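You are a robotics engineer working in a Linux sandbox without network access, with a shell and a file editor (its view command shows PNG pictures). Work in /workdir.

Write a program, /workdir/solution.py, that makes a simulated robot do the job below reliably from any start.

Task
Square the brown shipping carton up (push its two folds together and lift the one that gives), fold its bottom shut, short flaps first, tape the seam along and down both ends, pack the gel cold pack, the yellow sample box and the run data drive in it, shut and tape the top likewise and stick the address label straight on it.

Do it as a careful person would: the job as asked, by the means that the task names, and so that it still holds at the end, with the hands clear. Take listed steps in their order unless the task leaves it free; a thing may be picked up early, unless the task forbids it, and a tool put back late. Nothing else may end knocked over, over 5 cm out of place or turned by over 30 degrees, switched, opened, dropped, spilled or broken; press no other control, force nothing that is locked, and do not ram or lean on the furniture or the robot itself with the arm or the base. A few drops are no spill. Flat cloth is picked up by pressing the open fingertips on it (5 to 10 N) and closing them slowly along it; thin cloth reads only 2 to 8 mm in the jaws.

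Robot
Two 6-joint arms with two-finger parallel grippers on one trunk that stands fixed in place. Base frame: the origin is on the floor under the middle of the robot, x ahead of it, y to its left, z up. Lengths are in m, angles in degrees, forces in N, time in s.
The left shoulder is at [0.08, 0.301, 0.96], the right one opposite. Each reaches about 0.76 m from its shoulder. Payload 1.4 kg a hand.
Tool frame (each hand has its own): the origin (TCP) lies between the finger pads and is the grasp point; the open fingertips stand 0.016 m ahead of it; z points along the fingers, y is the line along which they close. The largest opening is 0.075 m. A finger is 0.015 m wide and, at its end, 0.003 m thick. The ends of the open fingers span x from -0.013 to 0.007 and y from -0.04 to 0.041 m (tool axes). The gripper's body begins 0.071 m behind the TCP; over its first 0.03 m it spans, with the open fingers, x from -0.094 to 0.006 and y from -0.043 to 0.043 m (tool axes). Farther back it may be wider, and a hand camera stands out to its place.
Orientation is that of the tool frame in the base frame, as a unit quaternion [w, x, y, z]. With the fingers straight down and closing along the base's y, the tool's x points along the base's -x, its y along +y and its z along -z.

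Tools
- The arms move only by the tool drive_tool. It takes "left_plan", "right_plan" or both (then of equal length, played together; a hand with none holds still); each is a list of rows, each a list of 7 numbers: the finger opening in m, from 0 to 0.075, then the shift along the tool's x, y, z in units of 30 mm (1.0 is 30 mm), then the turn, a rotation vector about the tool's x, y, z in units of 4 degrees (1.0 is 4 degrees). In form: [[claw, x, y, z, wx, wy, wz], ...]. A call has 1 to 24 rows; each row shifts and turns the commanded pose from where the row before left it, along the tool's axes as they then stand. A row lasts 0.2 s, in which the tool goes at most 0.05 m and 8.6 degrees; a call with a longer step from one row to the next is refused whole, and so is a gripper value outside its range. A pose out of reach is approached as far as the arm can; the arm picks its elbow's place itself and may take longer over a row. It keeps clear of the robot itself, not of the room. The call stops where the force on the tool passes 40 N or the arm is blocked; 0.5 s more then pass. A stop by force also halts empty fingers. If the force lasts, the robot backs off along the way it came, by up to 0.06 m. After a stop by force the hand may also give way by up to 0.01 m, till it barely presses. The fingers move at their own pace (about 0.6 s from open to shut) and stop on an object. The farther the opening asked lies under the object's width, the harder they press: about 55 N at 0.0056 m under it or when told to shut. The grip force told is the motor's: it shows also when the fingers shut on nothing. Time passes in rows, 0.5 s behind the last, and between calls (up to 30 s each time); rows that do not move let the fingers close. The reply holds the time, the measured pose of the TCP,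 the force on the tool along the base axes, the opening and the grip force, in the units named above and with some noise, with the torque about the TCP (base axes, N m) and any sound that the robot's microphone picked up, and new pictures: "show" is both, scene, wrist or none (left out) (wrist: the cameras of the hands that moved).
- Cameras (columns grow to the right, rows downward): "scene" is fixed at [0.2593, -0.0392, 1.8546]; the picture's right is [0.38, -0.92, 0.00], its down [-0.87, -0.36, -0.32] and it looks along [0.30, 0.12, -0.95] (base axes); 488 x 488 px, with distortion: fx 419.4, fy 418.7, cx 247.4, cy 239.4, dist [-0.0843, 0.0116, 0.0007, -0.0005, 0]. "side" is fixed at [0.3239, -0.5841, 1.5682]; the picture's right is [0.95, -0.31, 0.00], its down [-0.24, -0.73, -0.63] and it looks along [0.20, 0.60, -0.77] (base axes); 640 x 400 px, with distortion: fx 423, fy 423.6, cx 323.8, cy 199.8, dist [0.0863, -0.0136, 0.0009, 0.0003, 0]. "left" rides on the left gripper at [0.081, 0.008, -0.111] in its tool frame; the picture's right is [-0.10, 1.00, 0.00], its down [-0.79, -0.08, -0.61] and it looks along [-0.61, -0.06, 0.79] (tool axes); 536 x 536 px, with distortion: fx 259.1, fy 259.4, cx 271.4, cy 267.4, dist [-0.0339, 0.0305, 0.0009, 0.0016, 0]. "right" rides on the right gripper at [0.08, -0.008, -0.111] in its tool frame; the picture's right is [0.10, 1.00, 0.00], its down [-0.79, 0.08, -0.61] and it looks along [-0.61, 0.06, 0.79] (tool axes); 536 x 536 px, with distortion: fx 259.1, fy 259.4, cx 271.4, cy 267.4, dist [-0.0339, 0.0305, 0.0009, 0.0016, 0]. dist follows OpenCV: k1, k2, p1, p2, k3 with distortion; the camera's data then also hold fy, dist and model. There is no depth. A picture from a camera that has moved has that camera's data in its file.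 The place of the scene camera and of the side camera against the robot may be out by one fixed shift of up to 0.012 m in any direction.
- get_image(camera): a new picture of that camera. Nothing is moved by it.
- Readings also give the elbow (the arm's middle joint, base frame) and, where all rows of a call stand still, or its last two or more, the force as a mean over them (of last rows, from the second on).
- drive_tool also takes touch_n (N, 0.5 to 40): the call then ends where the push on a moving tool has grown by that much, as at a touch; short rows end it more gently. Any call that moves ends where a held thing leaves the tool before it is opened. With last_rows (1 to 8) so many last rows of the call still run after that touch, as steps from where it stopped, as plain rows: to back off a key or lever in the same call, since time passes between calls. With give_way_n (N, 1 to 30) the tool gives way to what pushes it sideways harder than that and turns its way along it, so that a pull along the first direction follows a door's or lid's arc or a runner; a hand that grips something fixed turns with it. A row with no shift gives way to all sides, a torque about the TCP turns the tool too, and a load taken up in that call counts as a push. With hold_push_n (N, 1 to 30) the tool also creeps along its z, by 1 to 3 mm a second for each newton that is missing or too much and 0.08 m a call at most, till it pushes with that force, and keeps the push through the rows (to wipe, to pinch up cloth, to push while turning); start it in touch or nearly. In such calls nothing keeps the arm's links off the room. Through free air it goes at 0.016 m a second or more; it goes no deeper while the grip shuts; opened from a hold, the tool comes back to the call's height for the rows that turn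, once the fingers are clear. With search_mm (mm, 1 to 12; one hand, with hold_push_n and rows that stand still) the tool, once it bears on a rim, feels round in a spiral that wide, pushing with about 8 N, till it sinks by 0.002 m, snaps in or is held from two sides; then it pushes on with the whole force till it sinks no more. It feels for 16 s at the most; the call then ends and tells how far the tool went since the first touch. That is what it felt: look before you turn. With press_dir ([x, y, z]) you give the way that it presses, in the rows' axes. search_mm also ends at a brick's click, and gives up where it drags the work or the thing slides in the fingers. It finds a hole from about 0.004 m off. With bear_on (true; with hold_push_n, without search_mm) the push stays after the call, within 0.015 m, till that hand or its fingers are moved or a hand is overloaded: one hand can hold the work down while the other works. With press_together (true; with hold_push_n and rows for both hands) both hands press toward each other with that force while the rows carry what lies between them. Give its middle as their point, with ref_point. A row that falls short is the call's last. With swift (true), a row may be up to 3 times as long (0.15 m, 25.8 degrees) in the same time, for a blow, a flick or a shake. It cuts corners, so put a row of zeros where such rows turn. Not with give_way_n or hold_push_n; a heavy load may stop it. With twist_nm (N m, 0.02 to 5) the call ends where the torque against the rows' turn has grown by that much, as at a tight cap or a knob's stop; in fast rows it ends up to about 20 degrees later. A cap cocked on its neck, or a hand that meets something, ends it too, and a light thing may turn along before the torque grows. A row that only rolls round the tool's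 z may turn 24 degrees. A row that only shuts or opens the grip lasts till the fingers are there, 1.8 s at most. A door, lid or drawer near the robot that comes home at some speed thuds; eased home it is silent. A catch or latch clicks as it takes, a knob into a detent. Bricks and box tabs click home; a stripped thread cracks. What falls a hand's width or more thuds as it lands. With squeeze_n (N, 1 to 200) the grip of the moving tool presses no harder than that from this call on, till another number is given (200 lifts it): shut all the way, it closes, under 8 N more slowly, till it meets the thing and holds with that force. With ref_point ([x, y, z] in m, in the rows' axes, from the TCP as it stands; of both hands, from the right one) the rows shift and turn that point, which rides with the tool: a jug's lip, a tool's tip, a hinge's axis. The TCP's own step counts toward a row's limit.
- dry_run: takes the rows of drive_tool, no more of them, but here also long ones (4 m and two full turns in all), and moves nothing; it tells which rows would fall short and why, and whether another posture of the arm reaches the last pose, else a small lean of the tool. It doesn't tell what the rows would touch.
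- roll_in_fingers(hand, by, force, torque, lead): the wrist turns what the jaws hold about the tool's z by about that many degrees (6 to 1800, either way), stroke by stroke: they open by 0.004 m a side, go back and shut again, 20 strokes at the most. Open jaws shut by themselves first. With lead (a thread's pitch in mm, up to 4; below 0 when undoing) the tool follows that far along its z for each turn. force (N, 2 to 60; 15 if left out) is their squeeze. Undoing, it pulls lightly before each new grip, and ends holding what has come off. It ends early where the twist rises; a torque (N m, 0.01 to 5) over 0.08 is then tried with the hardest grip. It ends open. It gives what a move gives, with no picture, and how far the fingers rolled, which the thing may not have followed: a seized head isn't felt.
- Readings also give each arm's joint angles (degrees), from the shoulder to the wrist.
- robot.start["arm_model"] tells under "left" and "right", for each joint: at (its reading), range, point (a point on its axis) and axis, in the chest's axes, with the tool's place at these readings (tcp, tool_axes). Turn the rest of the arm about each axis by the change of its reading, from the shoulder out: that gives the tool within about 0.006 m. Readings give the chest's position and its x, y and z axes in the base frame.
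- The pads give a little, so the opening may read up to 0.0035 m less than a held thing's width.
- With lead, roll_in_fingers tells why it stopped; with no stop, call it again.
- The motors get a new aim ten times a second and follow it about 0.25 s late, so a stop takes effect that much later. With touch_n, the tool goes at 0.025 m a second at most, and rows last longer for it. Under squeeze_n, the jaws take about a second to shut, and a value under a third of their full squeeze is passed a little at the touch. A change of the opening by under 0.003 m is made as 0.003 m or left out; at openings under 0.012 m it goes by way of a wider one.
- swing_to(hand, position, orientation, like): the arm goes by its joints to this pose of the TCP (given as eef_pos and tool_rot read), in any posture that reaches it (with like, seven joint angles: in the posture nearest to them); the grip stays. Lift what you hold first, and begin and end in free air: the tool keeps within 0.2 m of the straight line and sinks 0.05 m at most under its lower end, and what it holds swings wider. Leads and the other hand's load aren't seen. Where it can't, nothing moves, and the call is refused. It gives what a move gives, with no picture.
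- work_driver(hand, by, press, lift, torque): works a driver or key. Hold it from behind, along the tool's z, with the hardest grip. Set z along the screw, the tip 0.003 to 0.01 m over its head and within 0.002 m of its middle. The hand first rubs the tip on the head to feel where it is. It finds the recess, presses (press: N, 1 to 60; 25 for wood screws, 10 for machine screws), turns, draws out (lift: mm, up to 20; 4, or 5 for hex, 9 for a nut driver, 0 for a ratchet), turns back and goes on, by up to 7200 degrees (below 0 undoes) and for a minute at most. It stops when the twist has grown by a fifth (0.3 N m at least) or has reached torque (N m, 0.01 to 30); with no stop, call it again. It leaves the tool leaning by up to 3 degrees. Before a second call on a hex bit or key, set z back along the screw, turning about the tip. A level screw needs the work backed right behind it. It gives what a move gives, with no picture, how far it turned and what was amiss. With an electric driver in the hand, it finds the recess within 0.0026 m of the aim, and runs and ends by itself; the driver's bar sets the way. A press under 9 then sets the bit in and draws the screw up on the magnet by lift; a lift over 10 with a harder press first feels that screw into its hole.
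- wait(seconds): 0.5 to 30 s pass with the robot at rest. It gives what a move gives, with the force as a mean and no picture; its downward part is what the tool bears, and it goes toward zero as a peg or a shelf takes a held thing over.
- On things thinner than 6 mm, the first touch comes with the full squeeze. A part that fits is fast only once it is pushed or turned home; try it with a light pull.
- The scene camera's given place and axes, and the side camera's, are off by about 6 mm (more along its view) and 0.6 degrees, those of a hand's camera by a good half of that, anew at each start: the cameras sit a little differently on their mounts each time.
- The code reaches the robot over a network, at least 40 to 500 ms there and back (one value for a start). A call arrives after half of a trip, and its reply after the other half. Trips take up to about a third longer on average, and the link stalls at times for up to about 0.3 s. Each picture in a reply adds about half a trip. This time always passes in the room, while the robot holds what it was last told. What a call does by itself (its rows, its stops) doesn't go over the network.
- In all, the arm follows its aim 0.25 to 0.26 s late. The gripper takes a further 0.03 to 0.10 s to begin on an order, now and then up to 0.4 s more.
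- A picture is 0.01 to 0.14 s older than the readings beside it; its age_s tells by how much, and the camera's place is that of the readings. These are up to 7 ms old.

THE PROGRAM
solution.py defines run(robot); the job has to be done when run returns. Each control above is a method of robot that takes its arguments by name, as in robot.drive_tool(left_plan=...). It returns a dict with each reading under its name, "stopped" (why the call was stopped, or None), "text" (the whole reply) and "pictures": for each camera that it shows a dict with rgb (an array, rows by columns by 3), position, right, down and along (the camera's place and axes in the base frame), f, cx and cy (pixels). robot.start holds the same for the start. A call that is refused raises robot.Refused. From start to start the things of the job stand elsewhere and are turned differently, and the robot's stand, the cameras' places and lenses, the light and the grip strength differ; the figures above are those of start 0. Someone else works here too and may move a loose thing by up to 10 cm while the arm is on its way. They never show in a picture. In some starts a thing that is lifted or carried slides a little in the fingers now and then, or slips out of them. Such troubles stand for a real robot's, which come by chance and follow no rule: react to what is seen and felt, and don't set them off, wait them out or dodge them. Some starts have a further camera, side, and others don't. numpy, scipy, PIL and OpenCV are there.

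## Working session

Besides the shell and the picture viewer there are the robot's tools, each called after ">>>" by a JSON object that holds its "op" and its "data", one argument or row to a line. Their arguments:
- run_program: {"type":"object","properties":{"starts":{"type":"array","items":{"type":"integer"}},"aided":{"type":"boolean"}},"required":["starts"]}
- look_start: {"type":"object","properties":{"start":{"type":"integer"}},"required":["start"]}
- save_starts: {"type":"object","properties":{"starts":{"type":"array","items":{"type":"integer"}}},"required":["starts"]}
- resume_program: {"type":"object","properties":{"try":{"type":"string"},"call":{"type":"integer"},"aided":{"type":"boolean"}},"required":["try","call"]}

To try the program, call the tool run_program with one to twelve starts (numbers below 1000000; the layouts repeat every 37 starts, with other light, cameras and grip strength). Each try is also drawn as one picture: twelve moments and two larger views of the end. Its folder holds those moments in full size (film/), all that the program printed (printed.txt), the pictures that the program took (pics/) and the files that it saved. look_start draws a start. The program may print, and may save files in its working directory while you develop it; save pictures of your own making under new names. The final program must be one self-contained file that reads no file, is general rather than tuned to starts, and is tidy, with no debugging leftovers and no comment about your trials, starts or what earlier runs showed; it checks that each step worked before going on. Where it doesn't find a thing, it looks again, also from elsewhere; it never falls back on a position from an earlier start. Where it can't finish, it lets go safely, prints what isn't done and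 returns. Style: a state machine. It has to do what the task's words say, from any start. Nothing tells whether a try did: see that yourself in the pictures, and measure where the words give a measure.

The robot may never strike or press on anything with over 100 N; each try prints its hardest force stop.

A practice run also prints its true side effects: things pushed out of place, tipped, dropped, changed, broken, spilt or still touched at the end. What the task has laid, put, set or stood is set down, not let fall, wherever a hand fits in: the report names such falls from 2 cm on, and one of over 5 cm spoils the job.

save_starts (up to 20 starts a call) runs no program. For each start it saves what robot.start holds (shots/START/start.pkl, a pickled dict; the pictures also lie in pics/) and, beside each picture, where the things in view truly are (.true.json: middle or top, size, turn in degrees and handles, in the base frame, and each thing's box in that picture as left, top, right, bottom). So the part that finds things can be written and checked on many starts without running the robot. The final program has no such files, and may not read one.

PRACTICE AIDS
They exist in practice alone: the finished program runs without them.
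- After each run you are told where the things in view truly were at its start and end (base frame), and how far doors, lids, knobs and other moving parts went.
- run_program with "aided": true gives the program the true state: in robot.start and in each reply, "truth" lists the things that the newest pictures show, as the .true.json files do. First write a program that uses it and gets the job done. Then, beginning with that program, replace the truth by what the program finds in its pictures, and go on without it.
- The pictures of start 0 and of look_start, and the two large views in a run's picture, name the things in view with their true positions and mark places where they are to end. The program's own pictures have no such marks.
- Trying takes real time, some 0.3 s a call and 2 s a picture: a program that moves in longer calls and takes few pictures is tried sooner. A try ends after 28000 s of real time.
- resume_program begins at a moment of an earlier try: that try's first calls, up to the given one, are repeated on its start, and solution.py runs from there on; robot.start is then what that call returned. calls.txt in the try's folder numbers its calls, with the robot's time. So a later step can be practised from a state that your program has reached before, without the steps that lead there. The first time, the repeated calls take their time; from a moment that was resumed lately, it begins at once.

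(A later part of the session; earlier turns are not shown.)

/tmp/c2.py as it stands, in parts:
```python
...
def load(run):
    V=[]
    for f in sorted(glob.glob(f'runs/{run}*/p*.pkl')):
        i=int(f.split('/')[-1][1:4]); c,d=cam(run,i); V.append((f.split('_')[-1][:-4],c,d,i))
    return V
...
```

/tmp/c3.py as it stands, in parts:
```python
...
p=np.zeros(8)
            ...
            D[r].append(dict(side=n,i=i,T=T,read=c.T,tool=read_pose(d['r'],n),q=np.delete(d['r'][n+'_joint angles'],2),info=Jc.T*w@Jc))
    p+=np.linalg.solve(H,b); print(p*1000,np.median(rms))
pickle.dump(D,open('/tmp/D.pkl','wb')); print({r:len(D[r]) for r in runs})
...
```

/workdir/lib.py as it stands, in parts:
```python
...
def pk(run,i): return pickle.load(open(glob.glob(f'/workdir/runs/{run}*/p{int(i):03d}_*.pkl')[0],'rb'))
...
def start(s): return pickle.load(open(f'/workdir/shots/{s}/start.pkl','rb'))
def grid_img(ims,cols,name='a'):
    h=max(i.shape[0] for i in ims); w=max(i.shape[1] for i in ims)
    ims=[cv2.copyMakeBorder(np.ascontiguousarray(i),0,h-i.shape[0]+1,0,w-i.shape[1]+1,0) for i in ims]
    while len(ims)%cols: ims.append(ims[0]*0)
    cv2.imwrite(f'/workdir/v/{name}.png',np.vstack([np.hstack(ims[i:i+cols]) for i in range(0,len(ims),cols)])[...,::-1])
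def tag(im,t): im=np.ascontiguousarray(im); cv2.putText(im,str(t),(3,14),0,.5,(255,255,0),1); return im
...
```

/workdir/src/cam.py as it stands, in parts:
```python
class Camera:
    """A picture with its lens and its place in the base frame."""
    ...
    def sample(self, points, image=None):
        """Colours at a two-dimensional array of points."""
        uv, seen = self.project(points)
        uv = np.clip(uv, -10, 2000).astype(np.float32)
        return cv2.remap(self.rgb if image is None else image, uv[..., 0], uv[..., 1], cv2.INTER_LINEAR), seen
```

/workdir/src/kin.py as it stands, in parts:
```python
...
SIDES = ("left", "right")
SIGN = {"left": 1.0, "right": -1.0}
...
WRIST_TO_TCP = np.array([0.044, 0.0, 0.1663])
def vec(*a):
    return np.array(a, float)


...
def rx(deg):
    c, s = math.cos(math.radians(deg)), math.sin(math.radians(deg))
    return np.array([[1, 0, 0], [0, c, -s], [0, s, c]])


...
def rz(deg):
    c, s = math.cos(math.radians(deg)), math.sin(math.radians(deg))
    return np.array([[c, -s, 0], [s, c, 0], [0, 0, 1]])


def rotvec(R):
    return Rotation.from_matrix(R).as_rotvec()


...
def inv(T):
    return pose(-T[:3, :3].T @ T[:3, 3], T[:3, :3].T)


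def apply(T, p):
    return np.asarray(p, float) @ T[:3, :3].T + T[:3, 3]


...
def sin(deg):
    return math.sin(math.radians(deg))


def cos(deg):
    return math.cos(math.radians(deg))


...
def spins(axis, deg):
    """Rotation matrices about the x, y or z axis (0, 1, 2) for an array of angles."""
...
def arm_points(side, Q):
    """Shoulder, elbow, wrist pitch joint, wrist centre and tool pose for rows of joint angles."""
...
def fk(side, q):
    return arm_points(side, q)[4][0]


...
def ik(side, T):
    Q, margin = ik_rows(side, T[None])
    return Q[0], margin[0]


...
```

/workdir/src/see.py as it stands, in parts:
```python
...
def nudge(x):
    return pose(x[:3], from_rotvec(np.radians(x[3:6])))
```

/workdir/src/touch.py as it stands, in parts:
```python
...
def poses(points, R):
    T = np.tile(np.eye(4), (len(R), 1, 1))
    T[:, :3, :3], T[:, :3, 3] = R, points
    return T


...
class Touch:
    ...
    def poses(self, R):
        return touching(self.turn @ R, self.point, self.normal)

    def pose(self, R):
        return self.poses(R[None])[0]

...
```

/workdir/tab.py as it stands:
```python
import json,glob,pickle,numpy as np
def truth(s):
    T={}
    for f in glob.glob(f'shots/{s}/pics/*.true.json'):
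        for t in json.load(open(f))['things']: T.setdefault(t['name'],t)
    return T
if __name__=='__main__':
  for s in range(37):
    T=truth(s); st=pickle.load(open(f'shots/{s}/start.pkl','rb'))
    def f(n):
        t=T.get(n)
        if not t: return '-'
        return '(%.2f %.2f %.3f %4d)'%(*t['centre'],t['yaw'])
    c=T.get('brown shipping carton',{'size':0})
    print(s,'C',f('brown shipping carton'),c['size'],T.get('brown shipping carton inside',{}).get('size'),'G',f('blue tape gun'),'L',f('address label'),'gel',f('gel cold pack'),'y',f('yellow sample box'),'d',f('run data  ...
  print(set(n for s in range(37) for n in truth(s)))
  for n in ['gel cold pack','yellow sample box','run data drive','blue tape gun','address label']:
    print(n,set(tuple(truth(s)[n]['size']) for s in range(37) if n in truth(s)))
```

```bash
cd /workdir && sed -i 's/p+=np.linalg.solve(H,b)/H[6,6]+=1e14; H[7,7]+=1e14; p+=np.linalg.solve(H,b)/' /tmp/c3.py && python /tmp/c3.py | head -4; cat > /tmp/c4.py <<'EOF'
exec(open('/workdir/lib.py').read())
from scipy.optimize import least_squares
D=pickle.load(open('/tmp/D.pkl','rb'))
def grav(s,q):
    def U(q):
        sh,el,pi,wr,T=arm_points(s,q); return 9.81*(1.3*(sh+el)[0,2]/2+1.0*(el+pi)[0,2]/2+0.45*(pi+wr)[0,2]/2+0.4*wr[0,2]+0.75*apply(T[0],(-0.035,0,-0.1))[2])
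    return np.array([(U(q+.01*e)-U(q))/math.radians(.01) for e in np.eye(6)])
def fit(ds,s,terms,show=False):
    n=len(terms); sp=np.concatenate([dict(off=[3]*6,cam=[.004]*3+[.5]*3,base=[.002,.002,.0005,.01,.01,.3],tilt=[.01]*3+[1]*3,gain=[.02]*6,flex=[.3,.3,.3,2,2,2],lash=[1]*6,sin=[1]*6,cos=[1]*6,scale=[.01]*6)[t] for t in terms])
    for d in ds: d['g']=grav(s,d['q'])
    def res(u,raw=False):
        x=dict(zip(terms,(u*sp).reshape(n,6))); z=np.zeros(6); out=[]
        for d in ds:
            q=d['q']; dq=x['off']+x.get('gain',z)*(q-vec(0,0,90,0,90,0))+x.get('flex',z)*d['g']+x.get('lash',z)*np.tanh(d['g']/.05)+x.get('sin',z)*np.sin(np.radians(q))+x.get('cos',z)*np.cos(np.radians(q))
            T=nudge(x.get('base',z)+x.get('tilt',z))@fk(s,q+dq)@inv(fk(s,q))@d['read']@nudge(x.get('cam',z))
            c=vec(.47,.05,.753); T[:3,3]=c+(T[:3,3]-c)*(1+x.get('scale',z)[0])
            E=inv(d['T'])@T; e=np.r_[E[:3,3],np.degrees(rotvec(E[:3,:3]))]
            if raw: m=apply(inv(d['read']),d['tool'][:3,3]); out.append(np.r_[(apply(E,m)-m)*1000,e[3:]])
            else: out.append(np.linalg.cholesky(np.linalg.inv(np.linalg.inv(d['info'])*4+np.diag([.0007]*3+[.15]*3)**2)).T@e)
        return np.array(out) if raw else np.r_[np.concatenate(out),u]
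    r=least_squares(res,np.zeros(6*n),loss='soft_l1',f_scale=2,max_nfev=12); e=res(r.x,True)
    print('  ',terms[3:],'cost %.0f'%r.cost,'tcp mm %.1f deg %.2f'%(np.sqrt((e[:,:3]**2).sum(1).mean()),np.sqrt((e[:,3:]**2).sum(1).mean())))
    if show:
        for t,v in zip(terms,(r.x*sp).reshape(n,6)): print('       ',t,v)
if __name__=='__main__':
  for r in list(D)[:2]:
    for s in SIDES:
        ds=[d for d in D[r] if d['side']==s]; print(r,s,len(ds)); b=('off','base','scale')
        for t in ((),('cam',),('cam','gain'),('cam','flex'),('cam','lash'),('cam','tilt'),('cam','flex','lash')): fit(ds,s,b+t,len(t)==3)
EOF
python /tmp/c4.py; python - <<'EOF'
exec(open('/workdir/lib.py').read())
d=pk('048_start3',21); q=ik('left',d['cmd']['left'])[0]; print(q,[p[0] for p in arm_points('left',q)[:4]],d['cmd']['left'])
EOF
```

```text
[ 1.    -0.669  0.026 -0.319 -0.45  -0.077  0.    -0.   ] 0.14758729215754535
[ 1.284 -0.83  -0.001 -0.398 -0.604 -0.157  0.    -0.   ] 0.1081519529498507
[ 1.375 -0.887 -0.015 -0.43  -0.658 -0.192 -0.    -0.   ] 0.10232814681921153
{'048_start3': 40, '048_start9': 40, '048_start28': 40}
048_start3 left 20
   () cost 196 tcp mm 3.8 deg 0.83
   ('cam',) cost 89 tcp mm 2.3 deg 0.51
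   ('cam', 'gain') cost 80 tcp mm 2.4 deg 0.45
   ('cam', 'flex') cost 78 tcp mm 2.4 deg 0.43
   ('cam', 'lash') cost 77 tcp mm 2.3 deg 0.44
   ('cam', 'tilt') cost 60 tcp mm 2.0 deg 0.40
   ('cam', 'flex', 'lash') cost 74 tcp mm 2.4 deg 0.41
        off [-0.279 -0.197  0.866  2.572  0.67   0.56 ]
        base [ 0.01   0.002 -0.     0.001 -0.002 -0.514]
        scale [-0.004 -0.     0.    -0.    -0.     0.   ]
        cam [ 0.001 -0.004 -0.004 -0.66   0.068 -0.029]
        flex [-0.     0.008  0.045 -0.056  1.191 -0.089]
        lash [-0.    -0.066 -0.095 -0.093 -0.085  0.358]
048_start3 right 20
   () cost 265 tcp mm 6.5 deg 0.56
   ('cam',) cost 91 tcp mm 3.0 deg 0.42
   ('cam', 'gain') cost 89 tcp mm 2.9 deg 0.41
   ('cam', 'flex') cost 89 tcp mm 2.9 deg 0.41
   ('cam', 'lash') cost 90 tcp mm 2.9 deg 0.40
   ('cam', 'tilt') cost 45 tcp mm 2.1 deg 0.29
   ('cam', 'flex', 'lash') cost 88 tcp mm 2.9 deg 0.41
        off [ 0.198 -0.133  0.137 -2.266  0.624  1.345]
        base [-0.008  0.002  0.    -0.007 -0.009 -0.484]
        scale [-0.006 -0.    -0.     0.    -0.    -0.   ]
        cam [ 0.     0.003  0.008 -0.103  0.253  0.226]
        flex [-0.    -0.033 -0.001 -0.204  0.584 -0.377]
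        lash [ 0.     0.015 -0.015 -0.038 -0.13   0.174]
048_start9 left 20
   () cost 124 tcp mm 3.4 deg 0.59
   ('cam',) cost 89 tcp mm 2.9 deg 0.53
   ('cam', 'gain') cost 85 tcp mm 2.8 deg 0.51
   ('cam', 'flex') cost 84 tcp mm 2.7 deg 0.54
   ('cam', 'lash') cost 86 tcp mm 2.9 deg 0.51
   ('cam', 'tilt') cost 60 tcp mm 2.3 deg 0.44
   ('cam', 'flex', 'lash') cost 83 tcp mm 2.7 deg 0.52
        off [-0.254 -0.11  -0.76  -0.238 -1.016 -0.791]
        base [-0.002 -0.    -0.     0.005 -0.006  0.211]
        scale [-0.007 -0.    -0.    -0.     0.    -0.   ]
        cam [ 0.     0.003 -0.002 -0.202 -0.088 -0.048]
        flex [ 0.    -0.029 -0.155 -0.117  0.293  0.016]
        lash [ 0.     0.012  0.084 -0.085 -0.137  0.07 ]
048_start9 right 20
   () cost 139 tcp mm 3.2 deg 0.59
   ('cam',) cost 57 tcp mm 1.4 deg 0.38
   ('cam', 'gain') cost 43 tcp mm 1.1 deg 0.36
   ('cam', 'flex') cost 47 tcp mm 1.2 deg 0.35
   ('cam', 'lash') cost 43 tcp mm 1.3 deg 0.28
   ('cam', 'tilt') cost 45 tcp mm 1.3 deg 0.38
   ('cam', 'flex', 'lash') cost 39 tcp mm 1.2 deg 0.28
        off [ 0.559 -0.801  0.193 -2.753 -0.808  1.355]
        base [-0.007 -0.003  0.    -0.    -0.003 -0.738]
        scale [-0.005  0.    -0.     0.     0.    -0.   ]
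        cam [-0.002 -0.003  0.001  0.458  0.11   0.248]
        flex [ 0.    -0.034  0.048 -0.453  0.087 -0.202]
        lash [ 0.    -0.267 -0.021  0.016 -0.088 -0.021]
[ -6.865 -52.005 151.097  33.286  57.052 -16.139] [array([0.08 , 0.302, 0.96 ]), array([-0.127,  0.278,  1.123]), array([0.123, 0.308, 1.143]), array([0.177, 0.314, 1.093])] [[-0.56   0.473  0.68   0.266]
 [ 0.168  0.869 -0.466  0.244]
 [-0.811 -0.147 -0.566  0.963]
 [ 0.     0.     0.     1.   ]]
```

```bash
cd /workdir && cat > /tmp/c5.py <<'EOF'
exec(open('/workdir/lib.py').read())
from scipy.optimize import least_squares
import sys
D=pickle.load(open('/tmp/D.pkl','rb'))
def grav(s,Q):
    def U(q):
        sh,el,pi,wr,T=arm_points(s,q); return 9.81*(1.3*(sh+el)[:,2]/2+1.0*(el+pi)[:,2]/2+0.45*(pi+wr)[:,2]/2+0.4*wr[:,2]+0.75*(T@vec(-0.035,0,-0.1,1))[:,2])
    return np.array([(U(Q+.01*e)-U(Q))/math.radians(.01) for e in np.eye(6)]).T
SP=dict(off=[3]*6,cam=[.004]*3+[.4]*3,base=[.002,.002,.0005,.01,.01,.3],shift=[.01]*3+[1e-4]*3,tilt=[1e-6]*3+[1]*3,wrot=[1e-6]*3+[1]*3,gain=[.02]*6,flex=[.3,.3,.3,2,2,2],lash=[1]*6,dirn=[.5]*6,sin=[1]*6,cos=[1]*6,sin2=[.5]*6,cos2=[.5]*6,scale=[.003]*6,link=[.005]*6,skew=[.5]*6,cross=[1]*6)
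def chain(side,Q,L,K):
    s=SIGN[side]; n=len(Q); R=spins(2,-s*Q[:,0]); p=vec(.06,.3*s,.96)+R@vec(.02+L[0],L[1],0)
    R=R@rx(K[0])@spins(1,Q[:,1]); p=p+R@vec(0,0,.264+L[2]); R=R@rx(K[1])@rz(K[2])@spins(1,Q[:,2]); p=p+R@vec(-.06,0,.245+L[3]); R=R@rx(K[3])@rz(K[4])@spins(1,Q[:,3]); p=p+R@vec(L[4],0,.074+L[5])
    R=R@rz(K[5])@spins(0,s*(90-Q[:,4]))@spins(2,-s*Q[:,5]); return poses(p+R@WRIST_TO_TCP,R)
def fit(ds,s,terms):
    n=len(terms); sp=np.concatenate([SP[t] for t in terms]); Q=np.array([d['q'] for d in ds]); g=grav(s,Q); Z=np.zeros(6)
    M=np.linalg.inv(chain(s,Q,Z,Z))@np.array([d['read'] for d in ds]); Ti=np.linalg.inv([d['T'] for d in ds]); dr=np.tanh(np.diff(Q,axis=0,prepend=Q[:1]))
    W=np.array([np.linalg.cholesky(np.linalg.inv(np.linalg.inv(d['info'])*4+np.diag([.0007]*3+[.15]*3)**2)).T for d in ds]); m=apply(inv(ds[0]['read']),ds[0]['tool'][:3,3])
    def res(u,raw=False):
        x=dict(zip(terms,(u*sp).reshape(n,6))); G=lambda k:x.get(k,Z); a=np.radians(Q)
        dq=G('off')+G('gain')*(Q-vec(0,0,90,0,90,0))+G('flex')*g+G('lash')*np.tanh(g/.05)+G('sin')*np.sin(a)+G('cos')*np.cos(a)+G('sin2')*np.sin(2*a)+G('cos2')*np.cos(2*a)+G('dirn')*dr
        T=nudge(G('base')+G('shift'))@pose((.06,.3*SIGN[s],.96))@nudge(G('tilt'))@pose((-.06,-.3*SIGN[s],-.96))@chain(s,Q+dq,G('link'),G('skew')); T[:,:3,:3]=nudge(G('wrot'))[:3,:3]@T[:,:3,:3]; T=T@M@nudge(G('cam'))
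        c=vec(.47,.05,.753); T[:,:3,3]=c+(T[:,:3,3]-c)*(.995+G('scale')[0])
        E=Ti@T; e=np.c_[E[:,:3,3],np.degrees(rotvec(E[:,:3,:3]))]
        return np.c_[(E[:,:3,:3]@m+E[:,:3,3]-m)*1000,e[:,3:]] if raw else np.r_[(W@e[...,None]).ravel(),u]
    r=least_squares(res,np.zeros(6*n),loss='soft_l1',f_scale=2,max_nfev=20); e=res(r.x,True)
    return r.cost,np.sqrt((e[:,:3]**2).sum(1).mean()),np.sqrt((e[:,3:]**2).sum(1).mean()),dict(zip(terms,(r.x*sp).reshape(n,6))),e
def allfit(t,show=()):
    R=[fit([d for d in D[r] if d['side']==s and not (r.endswith('t3') and d['i'] in(22,23,24))],s,('off','base','scale','cam')+t) for r in D for s in SIDES]
    print(t,[round(r[0]) for r in R],'mm %.1f deg %.2f'%(np.mean([r[1] for r in R]),np.mean([r[2] for r in R])))
    for k in show:
        print(k); print(np.array([r[3][k]*np.where(np.array(SP[k])<.011,1000,1) for r in R]).round(2))
    return R
if __name__=='__main__':
  for t in ((),('shift',),('tilt',),('wrot',),('gain',),('flex',),('lash',),('dirn',),('sin','cos'),('sin2','cos2'),('link',),('skew',),('shift','link'),('shift','tilt'),('shift','lash'),('shift','dirn'),('shift','flex'),('shift','skew')): allfit(t)
EOF
time python /tmp/c5.py
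```

```text
() [81, 92, 89, 57, 186, 144] mm 2.7 deg 0.57
('shift',) [71, 83, 88, 45, 178, 131] mm 2.7 deg 0.57
('tilt',) [63, 52, 60, 57, 75, 42] mm 2.0 deg 0.37
('wrot',) [61, 58, 61, 56, 91, 56] mm 2.3 deg 0.36
('gain',) [72, 89, 85, 44, 140, 113] mm 2.6 deg 0.48
('flex',) [71, 89, 84, 47, 146, 118] mm 2.6 deg 0.49
('lash',) [70, 90, 86, 43, 151, 127] mm 2.7 deg 0.49
('dirn',) [69, 74, 77, 45, 165, 131] mm 2.6 deg 0.52
('sin', 'cos') [69, 83, 82, 40, 138, 111] mm 2.6 deg 0.46
('sin2', 'cos2') [71, 81, 83, 41, 142, 111] mm 2.6 deg 0.47
('link',) [73, 80, 82, 46, 173, 126] mm 2.5 deg 0.57
('skew',) [67, 81, 77, 56, 174, 134] mm 2.7 deg 0.51
('shift', 'link') [65, 75, 80, 41, 170, 118] mm 2.5 deg 0.57
('shift', 'tilt') [51, 45, 59, 45, 74, 34] mm 2.0 deg 0.36
('shift', 'lash') [62, 82, 85, 32, 148, 117] mm 2.7 deg 0.49
('shift', 'dirn') [59, 64, 76, 35, 157, 120] mm 2.5 deg 0.52
('shift', 'flex') [62, 82, 83, 38, 144, 109] mm 2.6 deg 0.48
('shift', 'skew') [56, 73, 76, 44, 168, 121] mm 2.6 deg 0.52
real	0m10.848s
user	0m10.722s
sys	0m0.114s
```

```bash
cd /workdir && cat > /tmp/c6.py <<'EOF'
__name__='x'; exec(open('/tmp/c5.py').read())
b=('shift','tilt')
for t in (('wrot',),('gain',),('flex',),('lash',),('dirn',),('sin','cos'),('link',),('skew',),('lash','dirn')): allfit(b+t)
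R=allfit(b+('lash','dirn','flex'),('off','cam','shift','tilt','lash','dirn','flex'))
print([r[3]['scale'][0] for r in R]); print(np.concatenate([r[4] for r in R]).std(0))
EOF
python /tmp/c6.py
```

```text
('shift', 'tilt', 'wrot') [47, 44, 56, 43, 73, 31] mm 1.9 deg 0.36
('shift', 'tilt', 'gain') [47, 43, 55, 35, 58, 27] mm 1.9 deg 0.33
('shift', 'tilt', 'flex') [47, 40, 54, 38, 66, 25] mm 1.9 deg 0.33
('shift', 'tilt', 'lash') [45, 40, 55, 32, 59, 25] mm 1.9 deg 0.31
('shift', 'tilt', 'dirn') [38, 27, 48, 35, 52, 28] mm 1.8 deg 0.31
('shift', 'tilt', 'sin', 'cos') [45, 40, 52, 31, 57, 25] mm 1.9 deg 0.32
('shift', 'tilt', 'link') [47, 41, 56, 41, 70, 30] mm 1.8 deg 0.36
('shift', 'tilt', 'skew') [45, 44, 56, 43, 73, 32] mm 2.0 deg 0.36
('shift', 'tilt', 'lash', 'dirn') [35, 23, 44, 23, 43, 21] mm 1.7 deg 0.28
('shift', 'tilt', 'lash', 'dirn', 'flex') [34, 21, 42, 19, 41, 18] mm 1.7 deg 0.27
off
[[ 0.6  -0.01  0.45  2.81  0.49  1.17]
 [ 0.1   0.5   0.07 -2.6   0.31  1.97]
 [-0.09  0.25 -0.61 -0.15 -1.29 -0.13]
 [-0.11 -0.55  0.05 -3.1  -0.84  1.45]
 [-0.01  0.68  0.12 -1.21  0.5   1.86]
 [ 0.26  0.41  0.78 -3.2   0.87 -0.62]]
cam
[[ 0.82 -2.93 -5.44 -0.54  0.03 -0.03]
 [-0.65  2.1   9.72 -0.12  0.27  0.26]
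 [ 0.56  3.17 -2.29 -0.21 -0.1  -0.09]
 [-2.36 -2.88  1.91  0.49  0.15  0.22]
 [-0.98 -2.49 -6.85  0.2   0.05  0.02]
 [ 0.67 -0.25 -4.18 -0.08  0.27  0.16]]
shift
[[ 15.34   3.34  -2.25  -0.     0.    -0.  ]
 [ -9.02  -0.54   2.61   0.    -0.    -0.  ]
 [ -1.26   1.78  -1.25  -0.    -0.    -0.  ]
 [-11.48  -4.26   2.14   0.    -0.    -0.  ]
 [ -4.41  -1.09  -0.38  -0.    -0.     0.  ]
 [-11.1   -0.12   0.32  -0.    -0.    -0.  ]]
tilt
[[ 0.    0.    0.    0.13 -0.82 -0.07]
 [-0.   -0.    0.   -0.19 -1.01  0.01]
 [ 0.    0.   -0.    0.26 -0.83  0.01]
 [-0.   -0.    0.    0.05 -0.24 -0.01]
 [-0.    0.   -0.   -0.09 -1.74  0.  ]
 [-0.   -0.    0.    0.02 -1.61  0.03]]
lash
[[-0.   -0.07 -0.05 -0.07 -0.17  0.14]
 [ 0.   -0.06 -0.01 -0.12 -0.1   0.07]
 [ 0.   -0.03  0.07 -0.06 -0.14  0.07]
 [-0.   -0.28 -0.01  0.03 -0.07 -0.03]
 [-0.   -0.31 -0.01 -0.14 -0.06  0.04]
 [-0.   -0.08 -0.09 -0.06 -0.17 -0.05]]
dirn
[[-0.18 -0.06 -0.01 -0.04 -0.04 -0.05]
 [-0.17 -0.    0.02  0.02 -0.06 -0.04]
 [-0.14 -0.03  0.01 -0.   -0.04 -0.04]
 [-0.12  0.    0.02  0.07 -0.03 -0.06]
 [-0.18 -0.01  0.   -0.03 -0.02 -0.03]
 [-0.08 -0.05 -0.03 -0.02 -0.   -0.03]]
flex
[[ 0.   -0.03 -0.03 -0.2   0.41  0.17]
 [ 0.   -0.03 -0.04 -0.27 -0.34 -0.05]
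 [ 0.   -0.04 -0.07 -0.29 -0.07  0.12]
 [-0.   -0.04 -0.02 -0.54 -0.41 -0.11]
 [ 0.   -0.04 -0.04 -0.19 -0.55  0.06]
 [-0.   -0.05  0.08 -0.5  -0.08 -0.16]]
[np.float64(-0.0005649119537139093), np.float64(6.66409578023242e-05), np.float64(-0.00192470935034554), np.float64(-0.0010219474802895974), np.float64(-0.0005567404853146723), np.float64(0.0003710769057790886)]
[1.167 1.085 0.659 0.181 0.176 0.119]
```

```bash
cd /workdir
cat > /tmp/c7.py <<'EOF'
exec(open('/workdir/lib.py').read())
ims=[]
X,Y=np.meshgrid(np.arange(1.0,0.1,-.004),np.arange(.85,-.75,-.004),indexing='ij'); P=np.stack([X,Y,X*0+.745],-1)
import sys
for s in range(int(sys.argv[1]),int(sys.argv[2])):
    st=start(s); n=min(('scene','side'),key=lambda n:st['pictures'][n]['along'][2]); c=Camera(st['pictures'][n]); im,ok=c.sample(P); im[~ok]=0; ims.append(tag(im,f'{s} {n}'))
grid_img(ims,5,sys.argv[3])
EOF
python /tmp/c7.py 0 20 a; python /tmp/c7.py 20 37 b
```

```text
(no output)
```

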